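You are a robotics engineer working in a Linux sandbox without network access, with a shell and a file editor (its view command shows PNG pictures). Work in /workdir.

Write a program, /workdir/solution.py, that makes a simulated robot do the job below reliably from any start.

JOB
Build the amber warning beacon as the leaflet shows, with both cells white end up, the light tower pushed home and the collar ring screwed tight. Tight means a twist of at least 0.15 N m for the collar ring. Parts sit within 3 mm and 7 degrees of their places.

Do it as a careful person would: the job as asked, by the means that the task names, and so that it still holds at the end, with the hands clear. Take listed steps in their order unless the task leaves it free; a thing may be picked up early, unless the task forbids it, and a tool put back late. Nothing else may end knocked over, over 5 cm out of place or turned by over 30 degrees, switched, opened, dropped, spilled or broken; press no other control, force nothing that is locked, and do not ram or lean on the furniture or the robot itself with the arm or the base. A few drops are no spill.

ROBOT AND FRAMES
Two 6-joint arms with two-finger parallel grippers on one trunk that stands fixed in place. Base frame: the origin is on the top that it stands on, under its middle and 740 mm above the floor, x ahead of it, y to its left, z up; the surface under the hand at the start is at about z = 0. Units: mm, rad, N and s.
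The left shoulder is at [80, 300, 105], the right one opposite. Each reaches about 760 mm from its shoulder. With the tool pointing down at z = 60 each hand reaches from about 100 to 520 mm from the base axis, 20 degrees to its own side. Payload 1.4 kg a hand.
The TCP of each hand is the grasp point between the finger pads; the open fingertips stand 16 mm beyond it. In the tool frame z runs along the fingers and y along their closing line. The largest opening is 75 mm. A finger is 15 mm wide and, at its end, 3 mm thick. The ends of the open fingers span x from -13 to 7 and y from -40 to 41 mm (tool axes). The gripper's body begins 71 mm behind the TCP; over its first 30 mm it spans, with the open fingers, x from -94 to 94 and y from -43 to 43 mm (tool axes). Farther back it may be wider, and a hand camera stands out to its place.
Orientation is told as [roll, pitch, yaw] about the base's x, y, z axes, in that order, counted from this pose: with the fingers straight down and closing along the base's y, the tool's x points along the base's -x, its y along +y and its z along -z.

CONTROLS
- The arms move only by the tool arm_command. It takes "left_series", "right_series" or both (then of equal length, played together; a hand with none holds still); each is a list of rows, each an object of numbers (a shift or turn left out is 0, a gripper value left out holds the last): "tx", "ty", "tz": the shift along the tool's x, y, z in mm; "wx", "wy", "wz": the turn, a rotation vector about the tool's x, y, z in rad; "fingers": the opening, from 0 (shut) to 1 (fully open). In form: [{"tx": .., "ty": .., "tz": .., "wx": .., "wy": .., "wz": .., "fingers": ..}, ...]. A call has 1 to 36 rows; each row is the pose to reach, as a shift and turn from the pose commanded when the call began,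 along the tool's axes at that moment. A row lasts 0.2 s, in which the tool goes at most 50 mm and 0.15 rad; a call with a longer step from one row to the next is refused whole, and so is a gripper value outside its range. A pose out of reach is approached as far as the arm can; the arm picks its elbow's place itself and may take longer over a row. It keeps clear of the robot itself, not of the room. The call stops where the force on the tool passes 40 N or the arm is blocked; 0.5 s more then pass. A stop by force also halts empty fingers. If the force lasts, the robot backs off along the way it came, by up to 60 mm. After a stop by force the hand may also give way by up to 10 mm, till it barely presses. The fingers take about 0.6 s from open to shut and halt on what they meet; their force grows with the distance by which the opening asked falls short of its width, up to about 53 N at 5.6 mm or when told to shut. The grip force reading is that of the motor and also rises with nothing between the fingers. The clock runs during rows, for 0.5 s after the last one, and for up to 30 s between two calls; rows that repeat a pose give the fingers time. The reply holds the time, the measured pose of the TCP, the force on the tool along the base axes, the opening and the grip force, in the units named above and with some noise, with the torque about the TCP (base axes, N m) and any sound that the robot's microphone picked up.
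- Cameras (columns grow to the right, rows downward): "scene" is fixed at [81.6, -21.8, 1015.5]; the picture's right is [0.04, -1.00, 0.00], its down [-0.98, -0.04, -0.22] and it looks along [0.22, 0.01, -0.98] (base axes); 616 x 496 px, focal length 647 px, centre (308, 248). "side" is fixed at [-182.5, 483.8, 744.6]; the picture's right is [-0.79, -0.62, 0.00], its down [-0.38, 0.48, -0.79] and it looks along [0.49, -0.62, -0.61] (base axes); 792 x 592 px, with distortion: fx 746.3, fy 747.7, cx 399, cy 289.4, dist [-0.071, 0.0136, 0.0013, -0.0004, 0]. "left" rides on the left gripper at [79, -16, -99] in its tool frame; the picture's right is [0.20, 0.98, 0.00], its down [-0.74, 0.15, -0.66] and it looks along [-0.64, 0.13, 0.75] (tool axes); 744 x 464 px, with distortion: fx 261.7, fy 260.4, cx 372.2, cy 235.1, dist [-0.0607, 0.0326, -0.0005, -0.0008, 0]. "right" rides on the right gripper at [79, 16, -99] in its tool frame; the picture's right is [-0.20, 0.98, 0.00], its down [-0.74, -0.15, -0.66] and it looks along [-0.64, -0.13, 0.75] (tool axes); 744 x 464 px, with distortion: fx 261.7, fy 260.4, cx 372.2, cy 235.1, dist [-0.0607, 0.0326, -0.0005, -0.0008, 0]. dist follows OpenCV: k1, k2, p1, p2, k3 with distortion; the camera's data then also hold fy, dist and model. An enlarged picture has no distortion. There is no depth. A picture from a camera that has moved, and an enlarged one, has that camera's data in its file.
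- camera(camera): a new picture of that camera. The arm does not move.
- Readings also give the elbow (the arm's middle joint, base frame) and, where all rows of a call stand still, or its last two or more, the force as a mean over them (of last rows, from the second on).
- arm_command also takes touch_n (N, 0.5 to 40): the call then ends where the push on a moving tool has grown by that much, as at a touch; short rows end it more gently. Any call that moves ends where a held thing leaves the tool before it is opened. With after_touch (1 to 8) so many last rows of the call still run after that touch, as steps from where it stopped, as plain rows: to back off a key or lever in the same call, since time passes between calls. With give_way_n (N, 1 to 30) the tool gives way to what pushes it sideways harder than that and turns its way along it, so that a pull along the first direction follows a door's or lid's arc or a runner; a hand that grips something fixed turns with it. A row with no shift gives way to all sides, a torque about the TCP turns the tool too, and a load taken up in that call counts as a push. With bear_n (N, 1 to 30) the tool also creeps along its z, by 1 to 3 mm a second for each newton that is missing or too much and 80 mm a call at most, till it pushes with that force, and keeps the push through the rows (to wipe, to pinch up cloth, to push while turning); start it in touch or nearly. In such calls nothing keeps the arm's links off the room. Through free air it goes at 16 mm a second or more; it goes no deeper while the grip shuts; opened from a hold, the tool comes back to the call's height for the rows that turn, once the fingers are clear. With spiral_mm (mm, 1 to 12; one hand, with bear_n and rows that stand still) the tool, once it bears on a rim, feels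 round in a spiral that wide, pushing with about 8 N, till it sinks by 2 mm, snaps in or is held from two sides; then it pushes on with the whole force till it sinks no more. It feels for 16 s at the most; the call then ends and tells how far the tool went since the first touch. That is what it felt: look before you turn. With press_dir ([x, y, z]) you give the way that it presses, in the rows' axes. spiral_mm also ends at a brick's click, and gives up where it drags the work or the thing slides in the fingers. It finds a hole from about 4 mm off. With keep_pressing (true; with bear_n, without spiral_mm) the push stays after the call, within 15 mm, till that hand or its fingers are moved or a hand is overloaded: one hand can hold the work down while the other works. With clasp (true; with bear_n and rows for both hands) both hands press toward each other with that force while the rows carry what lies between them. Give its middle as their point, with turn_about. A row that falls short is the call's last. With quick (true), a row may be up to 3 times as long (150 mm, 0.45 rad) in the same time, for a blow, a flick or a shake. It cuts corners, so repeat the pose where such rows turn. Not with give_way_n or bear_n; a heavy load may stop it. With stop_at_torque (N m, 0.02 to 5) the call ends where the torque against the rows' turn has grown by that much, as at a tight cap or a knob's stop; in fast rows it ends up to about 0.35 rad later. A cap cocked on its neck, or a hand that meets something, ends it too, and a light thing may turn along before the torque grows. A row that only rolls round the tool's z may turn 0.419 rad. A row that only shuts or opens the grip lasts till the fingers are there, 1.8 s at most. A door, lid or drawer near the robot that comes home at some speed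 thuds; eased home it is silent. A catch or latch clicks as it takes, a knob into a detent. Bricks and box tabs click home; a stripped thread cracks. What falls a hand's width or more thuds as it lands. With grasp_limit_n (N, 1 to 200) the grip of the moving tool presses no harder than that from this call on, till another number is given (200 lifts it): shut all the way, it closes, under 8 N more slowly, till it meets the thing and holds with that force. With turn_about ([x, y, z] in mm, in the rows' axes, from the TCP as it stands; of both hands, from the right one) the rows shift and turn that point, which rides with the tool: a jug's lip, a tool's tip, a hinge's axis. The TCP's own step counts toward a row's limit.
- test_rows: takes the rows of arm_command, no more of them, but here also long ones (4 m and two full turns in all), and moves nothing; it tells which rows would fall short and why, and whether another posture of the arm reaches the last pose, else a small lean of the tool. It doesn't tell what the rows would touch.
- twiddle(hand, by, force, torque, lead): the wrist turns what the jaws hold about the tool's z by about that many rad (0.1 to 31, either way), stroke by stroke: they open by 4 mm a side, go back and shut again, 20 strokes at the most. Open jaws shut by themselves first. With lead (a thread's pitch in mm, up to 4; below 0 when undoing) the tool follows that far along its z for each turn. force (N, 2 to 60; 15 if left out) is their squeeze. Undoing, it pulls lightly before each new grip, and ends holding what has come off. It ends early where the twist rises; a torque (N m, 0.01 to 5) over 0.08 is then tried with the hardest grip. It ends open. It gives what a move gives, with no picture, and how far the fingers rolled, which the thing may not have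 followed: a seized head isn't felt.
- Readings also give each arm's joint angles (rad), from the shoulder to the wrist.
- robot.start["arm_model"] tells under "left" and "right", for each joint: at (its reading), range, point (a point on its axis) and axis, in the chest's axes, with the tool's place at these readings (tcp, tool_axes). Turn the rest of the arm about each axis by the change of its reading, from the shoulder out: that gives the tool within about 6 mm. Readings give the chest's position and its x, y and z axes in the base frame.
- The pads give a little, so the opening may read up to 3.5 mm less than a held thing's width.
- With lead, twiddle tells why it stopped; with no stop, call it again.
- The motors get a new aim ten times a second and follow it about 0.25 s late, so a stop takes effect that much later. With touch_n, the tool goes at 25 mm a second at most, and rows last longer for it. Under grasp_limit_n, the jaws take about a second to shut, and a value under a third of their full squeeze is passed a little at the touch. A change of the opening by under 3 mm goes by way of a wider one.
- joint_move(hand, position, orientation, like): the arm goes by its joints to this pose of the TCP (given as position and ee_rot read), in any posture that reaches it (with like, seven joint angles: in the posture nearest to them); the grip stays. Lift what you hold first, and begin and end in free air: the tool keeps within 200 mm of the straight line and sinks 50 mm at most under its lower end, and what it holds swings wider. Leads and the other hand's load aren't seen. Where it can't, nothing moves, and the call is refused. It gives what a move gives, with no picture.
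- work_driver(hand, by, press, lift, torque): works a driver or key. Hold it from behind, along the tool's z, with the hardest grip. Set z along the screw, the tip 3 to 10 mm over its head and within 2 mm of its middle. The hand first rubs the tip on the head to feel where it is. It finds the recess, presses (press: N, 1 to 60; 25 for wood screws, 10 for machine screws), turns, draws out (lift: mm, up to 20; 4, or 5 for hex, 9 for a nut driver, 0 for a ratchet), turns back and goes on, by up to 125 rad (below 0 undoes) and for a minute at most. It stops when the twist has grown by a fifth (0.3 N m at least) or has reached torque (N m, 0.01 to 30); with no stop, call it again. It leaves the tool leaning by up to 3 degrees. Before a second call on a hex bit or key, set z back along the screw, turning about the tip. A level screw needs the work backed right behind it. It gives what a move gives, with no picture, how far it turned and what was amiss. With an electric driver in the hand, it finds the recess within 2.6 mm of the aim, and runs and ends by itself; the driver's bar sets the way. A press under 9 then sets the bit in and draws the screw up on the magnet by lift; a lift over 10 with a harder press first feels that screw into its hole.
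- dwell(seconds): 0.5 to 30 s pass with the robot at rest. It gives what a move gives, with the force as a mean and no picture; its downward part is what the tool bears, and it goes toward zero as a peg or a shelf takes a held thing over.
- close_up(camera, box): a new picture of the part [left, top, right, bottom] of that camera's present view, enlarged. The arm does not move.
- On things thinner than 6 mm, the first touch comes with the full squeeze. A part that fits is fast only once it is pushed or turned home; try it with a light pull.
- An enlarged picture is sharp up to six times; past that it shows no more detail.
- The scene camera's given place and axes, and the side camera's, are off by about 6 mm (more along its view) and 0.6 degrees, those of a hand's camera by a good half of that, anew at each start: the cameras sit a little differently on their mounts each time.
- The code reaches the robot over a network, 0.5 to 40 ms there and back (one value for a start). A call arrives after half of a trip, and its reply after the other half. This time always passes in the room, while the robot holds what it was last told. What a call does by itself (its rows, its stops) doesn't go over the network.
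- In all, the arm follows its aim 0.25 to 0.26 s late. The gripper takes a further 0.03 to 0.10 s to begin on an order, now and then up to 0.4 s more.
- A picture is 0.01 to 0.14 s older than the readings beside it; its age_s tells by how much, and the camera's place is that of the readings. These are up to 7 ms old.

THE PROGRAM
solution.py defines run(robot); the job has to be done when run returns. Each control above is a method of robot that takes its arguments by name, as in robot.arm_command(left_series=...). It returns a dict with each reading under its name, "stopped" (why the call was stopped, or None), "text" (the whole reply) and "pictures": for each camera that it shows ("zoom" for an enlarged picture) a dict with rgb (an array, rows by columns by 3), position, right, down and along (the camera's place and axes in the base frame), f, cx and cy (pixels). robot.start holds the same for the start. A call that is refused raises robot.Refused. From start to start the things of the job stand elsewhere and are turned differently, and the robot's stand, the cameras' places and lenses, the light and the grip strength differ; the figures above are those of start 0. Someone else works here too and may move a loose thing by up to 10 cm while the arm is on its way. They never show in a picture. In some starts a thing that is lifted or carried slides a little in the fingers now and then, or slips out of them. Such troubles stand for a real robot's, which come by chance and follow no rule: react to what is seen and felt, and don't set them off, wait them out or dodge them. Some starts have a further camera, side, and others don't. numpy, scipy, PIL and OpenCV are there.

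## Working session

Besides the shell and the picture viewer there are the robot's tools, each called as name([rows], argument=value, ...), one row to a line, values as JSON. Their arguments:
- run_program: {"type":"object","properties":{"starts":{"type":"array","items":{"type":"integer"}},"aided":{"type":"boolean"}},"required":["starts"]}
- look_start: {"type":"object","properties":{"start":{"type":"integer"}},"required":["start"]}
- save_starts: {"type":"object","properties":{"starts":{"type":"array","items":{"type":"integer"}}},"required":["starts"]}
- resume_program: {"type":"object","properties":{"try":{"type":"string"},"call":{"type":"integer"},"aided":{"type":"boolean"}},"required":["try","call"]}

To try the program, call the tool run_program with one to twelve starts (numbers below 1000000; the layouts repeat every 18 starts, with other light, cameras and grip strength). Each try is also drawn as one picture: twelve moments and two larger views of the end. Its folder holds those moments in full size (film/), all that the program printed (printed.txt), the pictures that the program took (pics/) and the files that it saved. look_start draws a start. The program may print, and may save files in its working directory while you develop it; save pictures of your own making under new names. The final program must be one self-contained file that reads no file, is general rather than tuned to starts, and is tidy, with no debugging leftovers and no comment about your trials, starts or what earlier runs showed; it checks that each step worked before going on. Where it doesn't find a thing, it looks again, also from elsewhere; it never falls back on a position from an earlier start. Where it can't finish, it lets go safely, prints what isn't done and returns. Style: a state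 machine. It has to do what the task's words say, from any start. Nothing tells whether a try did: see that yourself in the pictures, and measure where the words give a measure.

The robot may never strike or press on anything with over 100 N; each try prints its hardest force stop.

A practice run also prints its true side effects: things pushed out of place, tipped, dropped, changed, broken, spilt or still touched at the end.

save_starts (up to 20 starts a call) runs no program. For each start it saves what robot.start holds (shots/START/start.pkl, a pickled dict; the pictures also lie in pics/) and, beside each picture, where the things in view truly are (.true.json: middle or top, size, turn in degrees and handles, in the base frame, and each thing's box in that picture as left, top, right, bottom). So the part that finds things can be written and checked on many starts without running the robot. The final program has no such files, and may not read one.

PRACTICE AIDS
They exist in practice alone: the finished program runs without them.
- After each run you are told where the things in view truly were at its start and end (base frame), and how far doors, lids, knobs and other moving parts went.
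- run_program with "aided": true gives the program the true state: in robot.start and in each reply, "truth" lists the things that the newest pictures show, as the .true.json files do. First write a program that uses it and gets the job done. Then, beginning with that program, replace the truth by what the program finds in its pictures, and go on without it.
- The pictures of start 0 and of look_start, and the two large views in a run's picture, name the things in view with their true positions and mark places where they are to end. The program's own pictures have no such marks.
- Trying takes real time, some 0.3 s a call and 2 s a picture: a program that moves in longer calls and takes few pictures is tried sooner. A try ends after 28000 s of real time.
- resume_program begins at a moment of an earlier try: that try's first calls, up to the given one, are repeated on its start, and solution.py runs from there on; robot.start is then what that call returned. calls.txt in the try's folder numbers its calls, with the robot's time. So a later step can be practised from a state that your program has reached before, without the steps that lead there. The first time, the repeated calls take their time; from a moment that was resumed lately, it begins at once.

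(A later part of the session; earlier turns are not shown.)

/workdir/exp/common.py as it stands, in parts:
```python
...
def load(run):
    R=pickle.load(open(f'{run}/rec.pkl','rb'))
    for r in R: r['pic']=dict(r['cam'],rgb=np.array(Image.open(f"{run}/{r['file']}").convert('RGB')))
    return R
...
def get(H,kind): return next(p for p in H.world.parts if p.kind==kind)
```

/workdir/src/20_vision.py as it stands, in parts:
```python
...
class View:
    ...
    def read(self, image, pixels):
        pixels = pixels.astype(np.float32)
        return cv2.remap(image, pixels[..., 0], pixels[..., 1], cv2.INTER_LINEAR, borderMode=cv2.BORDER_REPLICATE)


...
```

run_program(starts=[0,1,2,3,4,5,6,7,8], aided=true)

```text
start 0: the program ran to its end; ended at 6 s after 22 calls; force stops 0; side effects: none; picture: runs/027_start0/film.png
truly, at the start (base frame, mm): beacon base middle [424.0, -110.0, 37.0], turned 5.0 degrees; blue cell middle [445.0, -30.0, 14.0], turned -137.0 degrees; blue cell middle [162.0, -1.0, 14.0], turned 59.0 degrees; round flasher board middle [424.0, 112.0, 6.0], turned -21.0 degrees; seal ring middle [268.0, 46.0, 27.0], turned 92.0 degrees; amber lens middle [313.0, -100.0, 31.0], turned 10.0 degrees; light tower middle [394.0, -206.0, 7.0], turned 144.0 degrees; collar ring middle [260.0, -204.0, 10.0], turned -178.0 degrees; flasher board middle [416.0, 314.0, 21.0], turned -90.0 degrees; flasher board middle [372.0, 314.0, 21.0], turned -90.0 degrees; flasher board middle [416.0, 266.0, 21.0], turned -90.0 degrees; flasher board middle [372.0, 266.0, 21.0], turned -90.0 degrees; parts holder middle [393.0, 290.0, 10.0], turned -90.0 degrees; red lens middle [388.0, 410.0, 22.0], turned -94.0 degrees; speaker middle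 [273.0, 290.0, 9.0], turned 90.0 degrees; light bar base middle [273.0, 455.0, 16.0], turned -90.0 degrees
truly, at the end (base frame, mm): beacon base middle [424.0, -110.0, 37.0], turned 5.0 degrees; blue cell middle [445.0, -30.0, 14.0], turned -137.0 degrees; blue cell middle [162.0, -1.0, 14.0], turned 59.0 degrees; round flasher board middle [424.0, 112.0, 6.0], turned -21.0 degrees; seal ring middle [268.0, 46.0, 27.0], turned 92.0 degrees; amber lens middle [313.0, -100.0, 31.0], turned 10.0 degrees; light tower middle [394.0, -206.0, 7.0], turned 144.0 degrees; collar ring middle [260.0, -204.0, 10.0], turned -178.0 degrees; flasher board middle [416.0, 314.0, 21.0], turned -90.0 degrees; flasher board middle [372.0, 314.0, 21.0], turned -90.0 degrees; flasher board middle [416.0, 266.0, 21.0], turned -90.0 degrees; flasher board middle [372.0, 266.0, 21.0], turned -90.0 degrees; parts holder middle [393.0, 290.0, 10.0], turned -90.0 degrees; red lens middle [388.0, 410.0, 22.0], turned -94.0 degrees; speaker middle [273.0, 290.0, 9.0], turned 90.0 degrees; light bar base middle [273.0, 455.0, 16.0], turned -90.0 degrees

start 1: the program ran to its end; ended at 7 s after 22 calls; force stops 0; side effects: none; picture: runs/027_start1/film.png
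truly, at the start (base frame, mm): beacon base middle [350.0, -79.0, 37.0], turned -96.0 degrees; blue cell middle [337.0, 73.0, 14.0], turned 13.0 degrees; blue cell middle [76.0, -56.0, 14.0], turned 52.0 degrees; round flasher board middle [205.0, -156.0, 6.0], turned 84.0 degrees; seal ring middle [187.0, -19.0, 27.0], turned 90.0 degrees; amber lens middle [351.0, -281.0, 31.0], turned 155.0 degrees; light tower middle [138.0, -224.0, 7.0], turned 155.0 degrees; collar ring middle [196.0, -319.0, 10.0], turned -163.0 degrees; flasher board middle [316.0, 264.0, 21.0], turned -90.0 degrees; flasher board middle [316.0, 216.0, 21.0], turned -90.0 degrees; red lens middle [288.0, 360.0, 22.0], turned -94.0 degrees; parts holder middle [293.0, 240.0, 10.0], turned -90.0 degrees; leaflet middle [517.0, 405.0, 133.0], turned -90.0 degrees; flasher board middle [272.0, 264.0, 21.0], turned -90.0 degrees; flasher board middle [272.0, 216.0, 21.0], turned -90.0 degrees; leaflet middle [525.0, -171.0, 133.0], turned -91.0 degrees
truly, at the end (base frame, mm): beacon base middle [350.0, -79.0, 37.0], turned -96.0 degrees; blue cell middle [337.0, 73.0, 14.0], turned 13.0 degrees; blue cell middle [76.0, -56.0, 14.0], turned 52.0 degrees; round flasher board middle [205.0, -156.0, 6.0], turned 84.0 degrees; seal ring middle [187.0, -19.0, 27.0], turned 90.0 degrees; amber lens middle [351.0, -281.0, 31.0], turned 155.0 degrees; light tower middle [138.0, -224.0, 7.0], turned 155.0 degrees; collar ring middle [196.0, -319.0, 10.0], turned -163.0 degrees; flasher board middle [316.0, 264.0, 21.0], turned -90.0 degrees; flasher board middle [316.0, 216.0, 21.0], turned -90.0 degrees; red lens middle [288.0, 360.0, 22.0], turned -94.0 degrees; parts holder middle [293.0, 240.0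, 10.0], turned -90.0 degrees; leaflet middle [517.0, 405.0, 133.0], turned -90.0 degrees; flasher board middle [272.0, 264.0, 21.0], turned -90.0 degrees; flasher board middle [272.0, 216.0, 21.0], turned -90.0 degrees; speaker middle [173.0, 240.0, 9.0], turned 90.0 degrees

start 2: the program ran to its end; ended at 7 s after 22 calls; force stops 0; side effects: none; picture: runs/027_start2/film.png
truly, at the start (base frame, mm): beacon base middle [307.0, -328.0, 37.0], turned -73.0 degrees; blue cell middle [472.0, -148.0, 14.0], turned 168.0 degrees; blue cell middle [145.0, -485.0, 14.0], turned -76.0 degrees; round flasher board middle [353.0, -83.0, 6.0], turned -21.0 degrees; seal ring middle [296.0, -224.0, 27.0], turned 85.0 degrees; amber lens middle [265.0, -416.0, 31.0], turned 176.0 degrees; light tower middle [384.0, -449.0, 7.0], turned 46.0 degrees; collar ring middle [192.0, -312.0, 10.0], turned -55.0 degrees; parts holder middle [334.0, -228.0, 15.0], turned -95.0 degrees; red lens middle [388.0, 160.0, 22.0], turned -94.0 degrees; light bar base middle [273.0, 205.0, 16.0], turned -90.0 degrees; leaflet middle [539.0, -443.0, 133.0], turned -94.0 degrees; leaflet middle [617.0, 205.0, 133.0], turned -90.0 degrees; flasher board middle [416.0, 64.0, 21.0], turned -90.0 degrees; flasher board middle [372.0, 64.0, 21.0], turned -90.0 degrees; parts holder middle [393.0, 40.0, 10.0], turned -90.0 degrees
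truly, at the end (base frame, mm): beacon base middle [307.0, -328.0, 37.0], turned -73.0 degrees; blue cell middle [472.0, -148.0, 14.0], turned 168.0 degrees; blue cell middle [145.0, -485.0, 14.0], turned -76.0 degrees; round flasher board middle [353.0, -83.0, 6.0], turned -21.0 degrees; seal ring middle [296.0, -224.0, 27.0], turned 85.0 degrees; amber lens middle [265.0, -416.0, 31.0], turned 176.0 degrees; collar ring middle [192.0, -312.0, 10.0], turned -55.0 degrees; red lens middle [388.0, 160.0, 22.0], turned -94.0 degrees; light bar base middle [273.0, 205.0, 16.0], turned -90.0 degrees; parts holder middle [334.0, -228.0, 15.0], turned -95.0 degrees; leaflet middle [617.0, 205.0, 133.0], turned -90.0 degrees; flasher board middle [416.0, 64.0, 21.0], turned -90.0 degrees; flasher board middle [372.0, 64.0, 21.0], turned -90.0 degrees; parts holder middle [393.0, 40.0, 10.0], turned -90.0 degrees; flasher board middle [416.0, 16.0, 21.0], turned -90.0 degrees; flasher board middle [372.0, 16.0, 21.0], turned -90.0 degrees

start 3: the program ran to its end; ended at 6 s after 28 calls; force stops 0; side effects: none; picture: runs/027_start3/film.png
truly, at the start (base frame, mm): beacon base middle [328.0, -146.0, 37.0], turned 92.0 degrees; blue cell middle [370.0, 102.0, 14.0], turned -176.0 degrees; blue cell middle [244.0, -148.0, 14.0], turned 56.0 degrees; round flasher board middle [199.0, -70.0, 6.0], turned -158.0 degrees; seal ring middle [159.0, 39.0, 27.0], turned 87.0 degrees; amber lens middle [269.0, -263.0, 31.0], turned -176.0 degrees; light tower middle [283.0, -77.0, 7.0], turned 19.0 degrees; collar ring middle [380.0, -62.0, 10.0], turned -4.0 degrees; flasher board middle [416.0, 314.0, 21.0], turned -90.0 degrees; flasher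 board middle [372.0, 314.0, 21.0], turned -90.0 degrees; flasher board middle [416.0, 266.0, 21.0], turned -90.0 degrees; flasher board middle [372.0, 266.0, 21.0], turned -90.0 degrees; parts holder middle [393.0, 290.0, 10.0], turned -90.0 degrees; red lens middle [388.0, 410.0, 22.0], turned -94.0 degrees; speaker middle [273.0, 290.0, 9.0], turned 90.0 degrees; light bar base middle [273.0, 455.0, 16.0], turned -90.0 degrees
truly, at the end (base frame, mm): beacon base middle [328.0, -146.0, 37.0], turned 92.0 degrees; blue cell middle [370.0, 102.0, 14.0], turned -176.0 degrees; blue cell middle [244.0, -148.0, 14.0], turned 56.0 degrees; round flasher board middle [199.0, -70.0, 6.0], turned -158.0 degrees; seal ring middle [159.0, 39.0, 27.0], turned 87.0 degrees; amber lens middle [269.0, -263.0, 31.0], turned -176.0 degrees; light tower middle [283.0, -77.0, 7.0], turned 19.0 degrees; collar ring middle [380.0, -62.0, 10.0], turned -4.0 degrees; flasher board middle [416.0, 314.0, 21.0], turned -90.0 degrees; flasher board middle [372.0, 314.0, 21.0], turned -90.0 degrees; flasher board middle [416.0, 266.0, 21.0], turned -90.0 degrees; flasher board middle [372.0, 266.0, 21.0], turned -90.0 degrees; parts holder middle [393.0, 290.0, 10.0], turned -90.0 degrees; red lens middle [388.0, 410.0, 22.0], turned -94.0 degrees; speaker middle [273.0, 290.0, 9.0], turned 90.0 degrees; light bar base middle [273.0, 455.0, 16.0], turned -90.0 degrees

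start 4: the program ran to its end; ended at 8 s after 34 calls; force stops 0; side effects: none; picture: runs/027_start4/film.png
truly, at the start (base frame, mm): beacon base middle [288.0, -390.0, 37.0], turned 137.0 degrees; blue cell middle [388.0, -288.0, 14.0], turned -95.0 degrees; blue cell middle [441.0, -200.0, 14.0], turned -22.0 degrees; round flasher board middle [126.0, -475.0, 6.0], turned -49.0 degrees; seal ring middle [176.0, -189.0, 27.0], turned 79.0 degrees; amber lens middle [438.0, -446.0, 31.0], turned -165.0 degrees; light tower middle [205.0, -394.0, 7.0], turned -16.0 degrees; collar ring middle [382.0, -347.0, 10.0], turned 13.0 degrees; red lens middle [388.0, 160.0, 22.0], turned -94.0 degrees; light bar base middle [273.0, 205.0, 16.0], turned -90.0 degrees; leaflet middle [627.0, -333.0, 133.0], turned -87.0 degrees; leaflet middle [617.0, 205.0, 133.0], turned -90.0 degrees; parts holder middle [213.0, -196.0, 15.0], turned -101.0 degrees; flasher board middle [416.0, 64.0, 21.0], turned -90.0 degrees; flasher board middle [372.0, 64.0, 21.0], turned -90.0 degrees; parts holder middle [393.0, 40.0, 10.0], turned -90.0 degrees
truly, at the end (base frame, mm): beacon base middle [288.0, -390.0, 37.0], turned 137.0 degrees; blue cell middle [388.0, -288.0, 14.0], turned -95.0 degrees; blue cell middle [441.0, -200.0, 14.0], turned -22.0 degrees; round flasher board middle [126.0, -475.0, 6.0], turned -49.0 degrees; seal ring middle [176.0, -189.0, 27.0], turned 79.0 degrees; amber lens middle [438.0, -446.0, 31.0], turned -165.0 degrees; light tower middle [205.0, -394.0, 7.0], turned -16.0 degrees; collar ring middle [382.0, -347.0, 10.0], turned 13.0 degrees; red lens middle [388.0, 160.0, 22.0], turned -94.0 degrees; parts holder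 middle [213.0, -196.0, 15.0], turned -101.0 degrees; light bar base middle [273.0, 205.0, 16.0], turned -90.0 degrees; leaflet middle [617.0, 205.0, 133.0], turned -90.0 degrees; flasher board middle [416.0, 64.0, 21.0], turned -90.0 degrees; flasher board middle [372.0, 64.0, 21.0], turned -90.0 degrees; parts holder middle [393.0, 40.0, 10.0], turned -90.0 degrees; flasher board middle [416.0, 16.0, 21.0], turned -90.0 degrees

start 5: the program ran to its end; ended at 7 s after 28 calls; force stops 0; side effects: none; picture: runs/027_start5/film.png
truly, at the start (base frame, mm): beacon base middle [360.0, -301.0, 37.0], turned -58.0 degrees; blue cell middle [356.0, 126.0, 14.0], turned -164.0 degrees; blue cell middle [248.0, -204.0, 14.0], turned -22.0 degrees; round flasher board middle [191.0, -325.0, 6.0], turned 57.0 degrees; seal ring middle [272.0, -75.0, 27.0], turned 74.0 degrees; amber lens middle [259.0, 49.0, 31.0], turned 130.0 degrees; light tower middle [302.0, -203.0, 7.0], turned -177.0 degrees; collar ring middle [167.0, -23.0, 10.0], turned -59.0 degrees; flasher board middle [416.0, 264.0, 21.0], turned -90.0 degrees; flasher board middle [372.0, 264.0, 21.0], turned -90.0 degrees; red lens middle [388.0, 360.0, 22.0], turned -94.0 degrees; parts holder middle [393.0, 240.0, 10.0], turned -90.0 degrees; flasher board middle [416.0, 216.0, 21.0], turned -90.0 degrees; flasher board middle [372.0, 216.0, 21.0], turned -90.0 degrees; speaker middle [273.0, 240.0, 9.0], turned 90.0 degrees; light bar base middle [273.0, 405.0, 16.0], turned -90.0 degrees
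truly, at the end (base frame, mm): beacon base middle [360.0, -301.0, 37.0], turned -58.0 degrees; blue cell middle [356.0, 126.0, 14.0], turned -164.0 degrees; blue cell middle [248.0, -204.0, 14.0], turned -22.0 degrees; round flasher board middle [191.0, -325.0, 6.0], turned 57.0 degrees; seal ring middle [272.0, -75.0, 27.0], turned 74.0 degrees; amber lens middle [259.0, 49.0, 31.0], turned 130.0 degrees; light tower middle [302.0, -203.0, 7.0], turned -177.0 degrees; collar ring middle [167.0, -23.0, 10.0], turned -59.0 degrees; flasher board middle [416.0, 264.0, 21.0], turned -90.0 degrees; flasher board middle [372.0, 264.0, 21.0], turned -90.0 degrees; red lens middle [388.0, 360.0, 22.0], turned -94.0 degrees; parts holder middle [393.0, 240.0, 10.0], turned -90.0 degrees; flasher board middle [416.0, 216.0, 21.0], turned -90.0 degrees; flasher board middle [372.0, 216.0, 21.0], turned -90.0 degrees; speaker middle [273.0, 240.0, 9.0], turned 90.0 degrees; light bar base middle [273.0, 405.0, 16.0], turned -90.0 degrees

start 6: the program ran to its end; ended at 6 s after 22 calls; force stops 0; side effects: none; picture: runs/027_start6/film.png
truly, at the start (base frame, mm): beacon base middle [459.0, -239.0, 37.0], turned 70.0 degrees; blue cell middle [398.0, -25.0, 14.0], turned -90.0 degrees; blue cell middle [162.0, -396.0, 14.0], turned 36.0 degrees; round flasher board middle [353.0, -192.0, 6.0], turned -152.0 degrees; seal ring middle [198.0, -135.0, 27.0], turned 57.0 degrees; amber lens middle [466.0, -353.0, 31.0], turned -1.0 degrees; light tower middle [361.0, -98.0, 7.0], turned 37.0 degrees; collar ring middle [266.0, -402.0, 10.0], turned -126.0 degrees; red lens middle [388.0, 260.0, 22.0], turned -94.0 degrees; light bar base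 middle [273.0, 305.0, 16.0], turned -90.0 degrees; flasher board middle [416.0, 164.0, 21.0], turned -90.0 degrees; flasher board middle [372.0, 164.0, 21.0], turned -90.0 degrees; parts holder middle [393.0, 140.0, 10.0], turned -90.0 degrees; flasher board middle [416.0, 116.0, 21.0], turned -90.0 degrees; flasher board middle [372.0, 116.0, 21.0], turned -90.0 degrees; leaflet middle [617.0, 305.0, 133.0], turned -90.0 degrees
truly, at the end (base frame, mm): beacon base middle [459.0, -239.0, 37.0], turned 70.0 degrees; blue cell middle [398.0, -25.0, 14.0], turned -90.0 degrees; blue cell middle [162.0, -396.0, 14.0], turned 36.0 degrees; round flasher board middle [353.0, -192.0, 6.0], turned -152.0 degrees; seal ring middle [198.0, -135.0, 27.0], turned 57.0 degrees; amber lens middle [466.0, -353.0, 31.0], turned -1.0 degrees; light tower middle [361.0, -98.0, 7.0], turned 37.0 degrees; collar ring middle [266.0, -402.0, 10.0], turned -126.0 degrees; red lens middle [388.0, 260.0, 22.0], turned -94.0 degrees; light bar base middle [273.0, 305.0, 16.0], turned -90.0 degrees; flasher board middle [416.0, 164.0, 21.0], turned -90.0 degrees; flasher board middle [372.0, 164.0, 21.0], turned -90.0 degrees; parts holder middle [393.0, 140.0, 10.0], turned -90.0 degrees; parts holder middle [230.0, -156.0, 15.0], turned -123.0 degrees; flasher board middle [416.0, 116.0, 21.0], turned -90.0 degrees; flasher board middle [372.0, 116.0, 21.0], turned -90.0 degrees

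start 7: the program ran to its end; ended at 7 s after 34 calls; force stops 0; side effects: none; picture: runs/027_start7/film.png
truly, at the start (base frame, mm): beacon base middle [420.0, -118.0, 37.0], turned -35.0 degrees; blue cell middle [96.0, 18.0, 14.0], turned -34.0 degrees; blue cell middle [225.0, -133.0, 14.0], turned 63.0 degrees; round flasher board middle [321.0, -121.0, 6.0], turned -158.0 degrees; seal ring middle [170.0, -31.0, 27.0], turned 101.0 degrees; amber lens middle [203.0, -269.0, 31.0], turned -96.0 degrees; light tower middle [269.0, -338.0, 7.0], turned -91.0 degrees; collar ring middle [291.0, -274.0, 10.0], turned -41.0 degrees; flasher board middle [416.0, 264.0, 21.0], turned -90.0 degrees; flasher board middle [372.0, 264.0, 21.0], turned -90.0 degrees; red lens middle [388.0, 360.0, 22.0], turned -94.0 degrees; parts holder middle [393.0, 240.0, 10.0], turned -90.0 degrees; flasher board middle [416.0, 216.0, 21.0], turned -90.0 degrees; flasher board middle [372.0, 216.0, 21.0], turned -90.0 degrees; speaker middle [273.0, 240.0, 9.0], turned 90.0 degrees; light bar base middle [273.0, 405.0, 16.0], turned -90.0 degrees
truly, at the end (base frame, mm): beacon base middle [420.0, -118.0, 37.0], turned -35.0 degrees; blue cell middle [96.0, 18.0, 14.0], turned -34.0 degrees; blue cell middle [225.0, -133.0, 14.0], turned 63.0 degrees; round flasher board middle [321.0, -121.0, 6.0], turned -158.0 degrees; seal ring middle [170.0, -31.0, 27.0], turned 101.0 degrees; amber lens middle [203.0, -269.0, 31.0], turned -96.0 degrees; light tower middle [269.0, -338.0, 7.0], turned -91.0 degrees; collar ring middle [291.0, -274.0, 10.0], turned -41.0 degrees; flasher board middle [416.0, 264.0, 21.0], turned -90.0 degrees; flasher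 board middle [372.0, 264.0, 21.0], turned -90.0 degrees; red lens middle [388.0, 360.0, 22.0], turned -94.0 degrees; parts holder middle [393.0, 240.0, 10.0], turned -90.0 degrees; flasher board middle [416.0, 216.0, 21.0], turned -90.0 degrees; flasher board middle [372.0, 216.0, 21.0], turned -90.0 degrees; speaker middle [273.0, 240.0, 9.0], turned 90.0 degrees; light bar base middle [273.0, 405.0, 16.0], turned -90.0 degrees

start 8: the program ran to its end; ended at 7 s after 28 calls; force stops 0; side effects: none; picture: runs/027_start8/film.png
truly, at the start (base frame, mm): beacon base middle [322.0, -202.0, 37.0], turned -96.0 degrees; blue cell middle [422.0, -50.0, 14.0], turned 58.0 degrees; blue cell middle [158.0, -158.0, 14.0], turned -119.0 degrees; round flasher board middle [138.0, -212.0, 6.0], turned 114.0 degrees; seal ring middle [285.0, -30.0, 27.0], turned 86.0 degrees; amber lens middle [330.0, -328.0, 31.0], turned -13.0 degrees; light tower middle [238.0, -151.0, 7.0], turned -151.0 degrees; collar ring middle [147.0, -47.0, 10.0], turned 50.0 degrees; flasher board middle [416.0, 264.0, 21.0], turned -90.0 degrees; flasher board middle [372.0, 264.0, 21.0], turned -90.0 degrees; red lens middle [388.0, 360.0, 22.0], turned -94.0 degrees; parts holder middle [393.0, 240.0, 10.0], turned -90.0 degrees; flasher board middle [416.0, 216.0, 21.0], turned -90.0 degrees; flasher board middle [372.0, 216.0, 21.0], turned -90.0 degrees; speaker middle [273.0, 240.0, 9.0], turned 90.0 degrees; light bar base middle [273.0, 405.0, 16.0], turned -90.0 degrees
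truly, at the end (base frame, mm): beacon base middle [322.0, -202.0, 37.0], turned -96.0 degrees; blue cell middle [422.0, -50.0, 14.0], turned 58.0 degrees; blue cell middle [158.0, -158.0, 14.0], turned -119.0 degrees; round flasher board middle [138.0, -212.0, 6.0], turned 114.0 degrees; seal ring middle [285.0, -30.0, 27.0], turned 86.0 degrees; amber lens middle [330.0, -328.0, 31.0], turned -13.0 degrees; light tower middle [238.0, -151.0, 7.0], turned -151.0 degrees; collar ring middle [147.0, -47.0, 10.0], turned 50.0 degrees; flasher board middle [416.0, 264.0, 21.0], turned -90.0 degrees; flasher board middle [372.0, 264.0, 21.0], turned -90.0 degrees; red lens middle [388.0, 360.0, 22.0], turned -94.0 degrees; parts holder middle [393.0, 240.0, 10.0], turned -90.0 degrees; flasher board middle [416.0, 216.0, 21.0], turned -90.0 degrees; flasher board middle [372.0, 216.0, 21.0], turned -90.0 degrees; speaker middle [273.0, 240.0, 9.0], turned 90.0 degrees; light bar base middle [273.0, 405.0, 16.0], turned -90.0 degrees
```

```bash
cd /workdir
cat > exp/sv.py <<'EOF'
exec(open('/workdir/exp/common.py').read())
NAMES = {'beacon base': 'base', 'blue cell': 'cell', 'round flasher board': 'board', 'seal ring': 'seal', 'amber lens': 'lens', 'light tower': 'tower', 'collar ring': 'collar'}
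def truth(k):
    T={}
    for f in glob.glob(f'/workdir/shots/{k%18}/pics/*.true.json'):
        for t in json.load(open(f))['things']: T[(t['name'],tuple(t['centre']))]=t
    return [(NAMES.get(t['name'],t['name']),np.array(t['centre']),t) for t in T.values()]
def views(k):
    out=pickle.load(open(glob.glob(f'/workdir/runs/02[78]_start{k}/views.pkl')[0],'rb'))
    for o in out: o['pic']['rgb']=cv2.imdecode(o['pic']['rgb'],1)
    return out
EOF
```

```text
(no output)
```

run_program(starts=[9,10,11,12,13,14,15,16,17], aided=true)

```text
start 9: the program ran to its end; ended at 7 s after 28 calls; force stops 0; side effects: none; picture: runs/028_start9/film.png
truly, at the start (base frame, mm): beacon base middle [317.0, -138.0, 37.0], turned -111.0 degrees; blue cell middle [264.0, 166.0, 14.0], turned 144.0 degrees; blue cell middle [341.0, -36.0, 14.0], turned 137.0 degrees; round flasher board middle [438.0, -81.0, 6.0], turned 163.0 degrees; seal ring middle [278.0, 51.0, 27.0], turned 86.0 degrees; amber lens middle [133.0, -66.0, 31.0], turned -124.0 degrees; light tower middle [177.0, 40.0, 7.0], turned -35.0 degrees; collar ring middle [364.0, -303.0, 10.0], turned 18.0 degrees; flasher board middle [416.0, 314.0, 21.0], turned -90.0 degrees; flasher board middle [372.0, 314.0, 21.0], turned -90.0 degrees; flasher board middle [416.0, 266.0, 21.0], turned -90.0 degrees; flasher board middle [372.0, 266.0, 21.0], turned -90.0 degrees; parts holder middle [393.0, 290.0, 10.0], turned -90.0 degrees; red lens middle [388.0, 410.0, 22.0], turned -94.0 degrees; speaker middle [273.0, 290.0, 9.0], turned 90.0 degrees; light bar base middle [273.0, 455.0, 16.0], turned -90.0 degrees
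truly, at the end (base frame, mm): beacon base middle [317.0, -138.0, 37.0], turned -111.0 degrees; blue cell middle [264.0, 166.0, 14.0], turned 144.0 degrees; blue cell middle [341.0, -36.0, 14.0], turned 137.0 degrees; round flasher board middle [438.0, -81.0, 6.0], turned 163.0 degrees; seal ring middle [278.0, 51.0, 27.0], turned 86.0 degrees; amber lens middle [133.0, -66.0, 31.0], turned -124.0 degrees; light tower middle [177.0, 40.0, 7.0], turned -35.0 degrees; collar ring middle [364.0, -303.0, 10.0], turned 18.0 degrees; flasher board middle [416.0, 314.0, 21.0], turned -90.0 degrees; flasher board middle [372.0, 314.0, 21.0], turned -90.0 degrees; flasher board middle [416.0, 266.0, 21.0], turned -90.0 degrees; flasher board middle [372.0, 266.0, 21.0], turned -90.0 degrees; parts holder middle [393.0, 290.0, 10.0], turned -90.0 degrees; red lens middle [388.0, 410.0, 22.0], turned -94.0 degrees; speaker middle [273.0, 290.0, 9.0], turned 90.0 degrees; light bar base middle [273.0, 455.0, 16.0], turned -90.0 degrees

start 10: the program ran to its end; ended at 7 s after 34 calls; force stops 0; side effects: none; picture: runs/028_start10/film.png
truly, at the start (base frame, mm): beacon base middle [203.0, -420.0, 37.0], turned 20.0 degrees; blue cell middle [363.0, -70.0, 14.0], turned -124.0 degrees; blue cell middle [228.0, -169.0, 14.0], turned -173.0 degrees; round flasher board middle [380.0, -324.0, 6.0], turned 123.0 degrees; seal ring middle [304.0, -168.0, 27.0], turned 61.0 degrees; amber lens middle [302.0, -306.0, 31.0], turned 14.0 degrees; light tower middle [339.0, -447.0, 7.0], turned -161.0 degrees; collar ring middle [410.0, -428.0, 10.0], turned -65.0 degrees; red lens middle [388.0, 260.0, 22.0], turned -94.0 degrees; light bar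 base middle [273.0, 305.0, 16.0], turned -90.0 degrees; flasher board middle [416.0, 164.0, 21.0], turned -90.0 degrees; flasher board middle [372.0, 164.0, 21.0], turned -90.0 degrees; parts holder middle [338.0, -187.0, 15.0], turned -119.0 degrees; parts holder middle [393.0, 140.0, 10.0], turned -90.0 degrees; flasher board middle [416.0, 116.0, 21.0], turned -90.0 degrees; flasher board middle [372.0, 116.0, 21.0], turned -90.0 degrees
truly, at the end (base frame, mm): beacon base middle [203.0, -420.0, 37.0], turned 20.0 degrees; blue cell middle [363.0, -70.0, 14.0], turned -124.0 degrees; blue cell middle [228.0, -169.0, 14.0], turned -173.0 degrees; round flasher board middle [380.0, -324.0, 6.0], turned 123.0 degrees; seal ring middle [304.0, -168.0, 27.0], turned 61.0 degrees; amber lens middle [302.0, -306.0, 31.0], turned 14.0 degrees; light tower middle [339.0, -447.0, 7.0], turned -161.0 degrees; collar ring middle [410.0, -428.0, 10.0], turned -65.0 degrees; red lens middle [388.0, 260.0, 22.0], turned -94.0 degrees; light bar base middle [273.0, 305.0, 16.0], turned -90.0 degrees; flasher board middle [416.0, 164.0, 21.0], turned -90.0 degrees; flasher board middle [372.0, 164.0, 21.0], turned -90.0 degrees; parts holder middle [393.0, 140.0, 10.0], turned -90.0 degrees; flasher board middle [416.0, 116.0, 21.0], turned -90.0 degrees; flasher board middle [372.0, 116.0, 21.0], turned -90.0 degrees; parts holder middle [338.0, -187.0, 15.0], turned -119.0 degrees

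start 11: the program ran to its end; ended at 7 s after 22 calls; force stops 0; side effects: none; picture: runs/028_start11/film.png
truly, at the start (base frame, mm): beacon base middle [189.0, 53.0, 37.0], turned -11.0 degrees; blue cell middle [436.0, 44.0, 8.0], turned -112.0 degrees; blue cell middle [233.0, -125.0, 14.0], turned -174.0 degrees; round flasher board middle [169.0, -106.0, 6.0], turned -167.0 degrees; seal ring middle [299.0, 57.0, 27.0], turned 69.0 degrees; amber lens middle [446.0, -80.0, 31.0], turned 43.0 degrees; light tower middle [349.0, -134.0, 7.0], turned -100.0 degrees; collar ring middle [340.0, -247.0, 10.0], turned -135.0 degrees; flasher board middle [416.0, 314.0, 21.0], turned -90.0 degrees; flasher board middle [372.0, 314.0, 21.0], turned -90.0 degrees; flasher board middle [416.0, 266.0, 21.0], turned -90.0 degrees; flasher board middle [372.0, 266.0, 21.0], turned -90.0 degrees; parts holder middle [393.0, 290.0, 10.0], turned -90.0 degrees; red lens middle [388.0, 410.0, 22.0], turned -94.0 degrees; speaker middle [273.0, 290.0, 9.0], turned 90.0 degrees; light bar base middle [273.0, 455.0, 16.0], turned -90.0 degrees
truly, at the end (base frame, mm): beacon base middle [189.0, 53.0, 37.0], turned -11.0 degrees; blue cell middle [436.0, 44.0, 8.0], turned -112.0 degrees; blue cell middle [233.0, -125.0, 14.0], turned -174.0 degrees; round flasher board middle [169.0, -106.0, 6.0], turned -167.0 degrees; seal ring middle [299.0, 57.0, 27.0], turned 69.0 degrees; amber lens middle [446.0, -80.0, 31.0], turned 43.0 degrees; light tower middle [349.0, -134.0, 7.0], turned -100.0 degrees; collar ring middle [340.0, -247.0, 10.0], turned -135.0 degrees; flasher board middle [416.0, 314.0, 21.0], turned -90.0 degrees; flasher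 board middle [372.0, 314.0, 21.0], turned -90.0 degrees; flasher board middle [416.0, 266.0, 21.0], turned -90.0 degrees; flasher board middle [372.0, 266.0, 21.0], turned -90.0 degrees; parts holder middle [393.0, 290.0, 10.0], turned -90.0 degrees; red lens middle [388.0, 410.0, 22.0], turned -94.0 degrees; speaker middle [273.0, 290.0, 9.0], turned 90.0 degrees; light bar base middle [273.0, 455.0, 16.0], turned -90.0 degrees

start 12: the program ran to its end; ended at 7 s after 34 calls; force stops 0; side effects: none; picture: runs/028_start12/film.png
truly, at the start (base frame, mm): beacon base middle [117.0, -79.0, 37.0], turned 169.0 degrees; blue cell middle [458.0, 19.0, 14.0], turned 76.0 degrees; blue cell middle [446.0, -56.0, 14.0], turned -100.0 degrees; round flasher board middle [414.0, -193.0, 6.0], turned -147.0 degrees; seal ring middle [301.0, -13.0, 27.0], turned 58.0 degrees; amber lens middle [339.0, -240.0, 31.0], turned 75.0 degrees; light tower middle [304.0, -339.0, 7.0], turned 45.0 degrees; collar ring middle [209.0, -226.0, 10.0], turned -74.0 degrees; red lens middle [388.0, 310.0, 22.0], turned -94.0 degrees; flasher board middle [416.0, 214.0, 21.0], turned -90.0 degrees; flasher board middle [372.0, 214.0, 21.0], turned -90.0 degrees; parts holder middle [393.0, 190.0, 10.0], turned -90.0 degrees; flasher board middle [416.0, 166.0, 21.0], turned -90.0 degrees; flasher board middle [372.0, 166.0, 21.0], turned -90.0 degrees; light bar base middle [273.0, 355.0, 16.0], turned -90.0 degrees; speaker middle [273.0, 190.0, 9.0], turned 90.0 degrees
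truly, at the end (base frame, mm): beacon base middle [117.0, -79.0, 37.0], turned 169.0 degrees; blue cell middle [458.0, 19.0, 14.0], turned 76.0 degrees; blue cell middle [446.0, -56.0, 14.0], turned -100.0 degrees; round flasher board middle [414.0, -193.0, 6.0], turned -147.0 degrees; seal ring middle [301.0, -13.0, 27.0], turned 58.0 degrees; amber lens middle [339.0, -240.0, 31.0], turned 75.0 degrees; light tower middle [304.0, -339.0, 7.0], turned 45.0 degrees; collar ring middle [209.0, -226.0, 10.0], turned -74.0 degrees; red lens middle [388.0, 310.0, 22.0], turned -94.0 degrees; flasher board middle [416.0, 214.0, 21.0], turned -90.0 degrees; flasher board middle [372.0, 214.0, 21.0], turned -90.0 degrees; parts holder middle [393.0, 190.0, 10.0], turned -90.0 degrees; flasher board middle [416.0, 166.0, 21.0], turned -90.0 degrees; flasher board middle [372.0, 166.0, 21.0], turned -90.0 degrees; light bar base middle [273.0, 355.0, 16.0], turned -90.0 degrees; speaker middle [273.0, 190.0, 9.0], turned 90.0 degrees

start 13: the program ran to its end; ended at 7 s after 22 calls; force stops 0; side effects: none; picture: runs/028_start13/film.png
truly, at the start (base frame, mm): beacon base middle [246.0, -72.0, 37.0], turned -15.0 degrees; blue cell middle [241.0, 163.0, 14.0], turned -128.0 degrees; blue cell middle [70.0, 50.0, 14.0], turned -46.0 degrees; round flasher board middle [349.0, -51.0, 6.0], turned -165.0 degrees; seal ring middle [219.0, 54.0, 27.0], turned 93.0 degrees; amber lens middle [94.0, -39.0, 31.0], turned 94.0 degrees; light tower middle [152.0, -189.0, 7.0], turned 21.0 degrees; collar ring middle [268.0, -207.0, 10.0], turned 127.0 degrees; flasher board middle [316.0, 314.0, 21.0], turned -90.0 degrees; flasher board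 middle [316.0, 266.0, 21.0], turned -90.0 degrees; parts holder middle [293.0, 290.0, 10.0], turned -90.0 degrees; flasher board middle [272.0, 314.0, 21.0], turned -90.0 degrees; flasher board middle [272.0, 266.0, 21.0], turned -90.0 degrees; red lens middle [288.0, 410.0, 22.0], turned -94.0 degrees; leaflet middle [517.0, 455.0, 133.0], turned -90.0 degrees; leaflet middle [517.0, -118.0, 133.0], turned -90.0 degrees
truly, at the end (base frame, mm): beacon base middle [246.0, -72.0, 37.0], turned -15.0 degrees; blue cell middle [241.0, 163.0, 14.0], turned -128.0 degrees; blue cell middle [70.0, 50.0, 14.0], turned -46.0 degrees; round flasher board middle [349.0, -51.0, 6.0], turned -165.0 degrees; seal ring middle [219.0, 54.0, 27.0], turned 93.0 degrees; amber lens middle [94.0, -39.0, 31.0], turned 94.0 degrees; light tower middle [152.0, -189.0, 7.0], turned 21.0 degrees; collar ring middle [268.0, -207.0, 10.0], turned 127.0 degrees; flasher board middle [316.0, 314.0, 21.0], turned -90.0 degrees; flasher board middle [316.0, 266.0, 21.0], turned -90.0 degrees; parts holder middle [293.0, 290.0, 10.0], turned -90.0 degrees; flasher board middle [272.0, 314.0, 21.0], turned -90.0 degrees; flasher board middle [272.0, 266.0, 21.0], turned -90.0 degrees; red lens middle [288.0, 410.0, 22.0], turned -94.0 degrees; leaflet middle [517.0, 455.0, 133.0], turned -90.0 degrees; speaker middle [173.0, 290.0, 9.0], turned 90.0 degrees

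start 14: the program ran to its end; ended at 7 s after 34 calls; force stops 0; side effects: none; picture: runs/028_start14/film.png
truly, at the start (base frame, mm): beacon base middle [180.0, -46.0, 37.0], turned -17.0 degrees; blue cell middle [241.0, 136.0, 14.0], turned -138.0 degrees; blue cell middle [112.0, -105.0, 14.0], turned 39.0 degrees; round flasher board middle [274.0, -252.0, 6.0], turned 29.0 degrees; seal ring middle [295.0, 59.0, 27.0], turned 86.0 degrees; amber lens middle [285.0, -97.0, 31.0], turned 45.0 degrees; light tower middle [211.0, -145.0, 7.0], turned 119.0 degrees; collar ring middle [302.0, -324.0, 10.0], turned 94.0 degrees; flasher board middle [416.0, 314.0, 21.0], turned -90.0 degrees; flasher board middle [416.0, 266.0, 21.0], turned -90.0 degrees; flasher board middle [372.0, 314.0, 21.0], turned -90.0 degrees; flasher board middle [372.0, 266.0, 21.0], turned -90.0 degrees; parts holder middle [393.0, 290.0, 10.0], turned -90.0 degrees; red lens middle [388.0, 410.0, 22.0], turned -94.0 degrees; speaker middle [273.0, 290.0, 9.0], turned 90.0 degrees; leaflet middle [528.0, -152.0, 133.0], turned -90.0 degrees
truly, at the end (base frame, mm): beacon base middle [180.0, -46.0, 37.0], turned -17.0 degrees; blue cell middle [241.0, 136.0, 14.0], turned -138.0 degrees; blue cell middle [112.0, -105.0, 14.0], turned 39.0 degrees; round flasher board middle [274.0, -252.0, 6.0], turned 29.0 degrees; seal ring middle [295.0, 59.0, 27.0], turned 86.0 degrees; amber lens middle [285.0, -97.0, 31.0], turned 45.0 degrees; light tower middle [211.0, -145.0, 7.0], turned 119.0 degrees; collar ring middle [302.0, -324.0, 10.0], turned 94.0 degrees; flasher board middle [416.0, 314.0, 21.0], turned -90.0 degrees; flasher board middle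 [416.0, 266.0, 21.0], turned -90.0 degrees; flasher board middle [372.0, 314.0, 21.0], turned -90.0 degrees; flasher board middle [372.0, 266.0, 21.0], turned -90.0 degrees; parts holder middle [393.0, 290.0, 10.0], turned -90.0 degrees; red lens middle [388.0, 410.0, 22.0], turned -94.0 degrees; speaker middle [273.0, 290.0, 9.0], turned 90.0 degrees; light bar base middle [273.0, 455.0, 16.0], turned -90.0 degrees

start 15: the program ran to its end; ended at 6 s after 26 calls; force stops 0; side effects: none; picture: runs/028_start15/film.png
truly, at the start (base frame, mm): beacon base middle [379.0, -192.0, 37.0], turned -159.0 degrees; blue cell middle [216.0, -198.0, 14.0], turned 101.0 degrees; blue cell middle [406.0, -298.0, 14.0], turned 81.0 degrees; round flasher board middle [228.0, -321.0, 6.0], turned 79.0 degrees; seal ring middle [302.0, -61.0, 27.0], turned 89.0 degrees; amber lens middle [93.0, -119.0, 31.0], turned -28.0 degrees; light tower middle [237.0, -254.0, 7.0], turned -122.0 degrees; collar ring middle [332.0, -364.0, 10.0], turned -103.0 degrees; red lens middle [388.0, 310.0, 22.0], turned -94.0 degrees; flasher board middle [416.0, 214.0, 21.0], turned -90.0 degrees; flasher board middle [372.0, 214.0, 21.0], turned -90.0 degrees; parts holder middle [393.0, 190.0, 10.0], turned -90.0 degrees; flasher board middle [416.0, 166.0, 21.0], turned -90.0 degrees; flasher board middle [372.0, 166.0, 21.0], turned -90.0 degrees; light bar base middle [273.0, 355.0, 16.0], turned -90.0 degrees; speaker middle [273.0, 190.0, 9.0], turned 90.0 degrees
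truly, at the end (base frame, mm): beacon base middle [379.0, -192.0, 37.0], turned -159.0 degrees; blue cell middle [216.0, -198.0, 14.0], turned 101.0 degrees; blue cell middle [406.0, -298.0, 14.0], turned 81.0 degrees; round flasher board middle [228.0, -321.0, 6.0], turned 79.0 degrees; seal ring middle [302.0, -61.0, 27.0], turned 89.0 degrees; amber lens middle [93.0, -119.0, 31.0], turned -28.0 degrees; light tower middle [237.0, -254.0, 7.0], turned -122.0 degrees; collar ring middle [332.0, -364.0, 10.0], turned -103.0 degrees; red lens middle [388.0, 310.0, 22.0], turned -94.0 degrees; flasher board middle [416.0, 214.0, 21.0], turned -90.0 degrees; flasher board middle [372.0, 214.0, 21.0], turned -90.0 degrees; parts holder middle [393.0, 190.0, 10.0], turned -90.0 degrees; flasher board middle [416.0, 166.0, 21.0], turned -90.0 degrees; flasher board middle [372.0, 166.0, 21.0], turned -90.0 degrees; light bar base middle [273.0, 355.0, 16.0], turned -90.0 degrees; speaker middle [273.0, 190.0, 9.0], turned 90.0 degrees

start 16: the program ran to its end; ended at 7 s after 22 calls; force stops 0; side effects: none; picture: runs/028_start16/film.png
truly, at the start (base frame, mm): beacon base middle [252.0, -111.0, 37.0], turned -102.0 degrees; blue cell middle [335.0, 82.0, 8.0], turned -8.0 degrees; blue cell middle [340.0, -141.0, 14.0], turned -78.0 degrees; round flasher board middle [250.0, -210.0, 6.0], turned 80.0 degrees; seal ring middle [223.0, 40.0, 27.0], turned 78.0 degrees; amber lens middle [446.0, -78.0, 31.0], turned 156.0 degrees; light tower middle [220.0, -295.0, 7.0], turned -95.0 degrees; collar ring middle [440.0, -202.0, 10.0], turned -113.0 degrees; flasher board middle [416.0, 264.0, 21.0], turned -90.0 degrees; flasher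 board middle [372.0, 264.0, 21.0], turned -90.0 degrees; red lens middle [388.0, 360.0, 22.0], turned -94.0 degrees; parts holder middle [393.0, 240.0, 10.0], turned -90.0 degrees; flasher board middle [416.0, 216.0, 21.0], turned -90.0 degrees; flasher board middle [372.0, 216.0, 21.0], turned -90.0 degrees; speaker middle [273.0, 240.0, 9.0], turned 90.0 degrees; light bar base middle [273.0, 405.0, 16.0], turned -90.0 degrees
truly, at the end (base frame, mm): beacon base middle [252.0, -111.0, 37.0], turned -102.0 degrees; blue cell middle [335.0, 82.0, 8.0], turned -8.0 degrees; blue cell middle [340.0, -141.0, 14.0], turned -78.0 degrees; round flasher board middle [250.0, -210.0, 6.0], turned 80.0 degrees; seal ring middle [223.0, 40.0, 27.0], turned 78.0 degrees; amber lens middle [446.0, -78.0, 31.0], turned 156.0 degrees; light tower middle [220.0, -295.0, 7.0], turned -95.0 degrees; collar ring middle [440.0, -202.0, 10.0], turned -113.0 degrees; flasher board middle [416.0, 264.0, 21.0], turned -90.0 degrees; flasher board middle [372.0, 264.0, 21.0], turned -90.0 degrees; red lens middle [388.0, 360.0, 22.0], turned -94.0 degrees; parts holder middle [393.0, 240.0, 10.0], turned -90.0 degrees; flasher board middle [416.0, 216.0, 21.0], turned -90.0 degrees; flasher board middle [372.0, 216.0, 21.0], turned -90.0 degrees; speaker middle [273.0, 240.0, 9.0], turned 90.0 degrees; light bar base middle [273.0, 405.0, 16.0], turned -90.0 degrees

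start 17: the program ran to its end; ended at 7 s after 28 calls; force stops 0; side effects: none; picture: runs/028_start17/film.png
truly, at the start (base frame, mm): beacon base middle [159.0, -75.0, 37.0], turned 41.0 degrees; blue cell middle [337.0, 121.0, 14.0], turned -29.0 degrees; blue cell middle [302.0, -81.0, 14.0], turned 11.0 degrees; round flasher board middle [129.0, -171.0, 6.0], turned 140.0 degrees; seal ring middle [178.0, 57.0, 27.0], turned 102.0 degrees; amber lens middle [284.0, -286.0, 31.0], turned -70.0 degrees; light tower middle [378.0, -113.0, 7.0], turned 8.0 degrees; collar ring middle [303.0, -153.0, 10.0], turned 117.0 degrees; flasher board middle [366.0, 314.0, 21.0], turned -90.0 degrees; flasher board middle [366.0, 266.0, 21.0], turned -90.0 degrees; parts holder middle [343.0, 290.0, 10.0], turned -90.0 degrees; flasher board middle [322.0, 314.0, 21.0], turned -90.0 degrees; flasher board middle [322.0, 266.0, 21.0], turned -90.0 degrees; red lens middle [338.0, 410.0, 22.0], turned -94.0 degrees; leaflet middle [547.0, -203.0, 133.0], turned -89.0 degrees; speaker middle [223.0, 290.0, 9.0], turned 90.0 degrees
truly, at the end (base frame, mm): beacon base middle [159.0, -75.0, 37.0], turned 41.0 degrees; blue cell middle [337.0, 121.0, 14.0], turned -29.0 degrees; blue cell middle [302.0, -81.0, 14.0], turned 11.0 degrees; round flasher board middle [129.0, -171.0, 6.0], turned 140.0 degrees; seal ring middle [178.0, 57.0, 27.0], turned 102.0 degrees; amber lens middle [284.0, -286.0, 31.0], turned -70.0 degrees; light tower middle [378.0, -113.0, 7.0], turned 8.0 degrees; collar ring middle [303.0, -153.0, 10.0], turned 117.0 degrees; flasher board middle [366.0, 314.0, 21.0], turned -90.0 degrees; flasher board middle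 [366.0, 266.0, 21.0], turned -90.0 degrees; parts holder middle [343.0, 290.0, 10.0], turned -90.0 degrees; flasher board middle [322.0, 314.0, 21.0], turned -90.0 degrees; flasher board middle [322.0, 266.0, 21.0], turned -90.0 degrees; red lens middle [338.0, 410.0, 22.0], turned -94.0 degrees; speaker middle [223.0, 290.0, 9.0], turned 90.0 degrees; leaflet middle [567.0, 455.0, 133.0], turned -90.0 degrees
```

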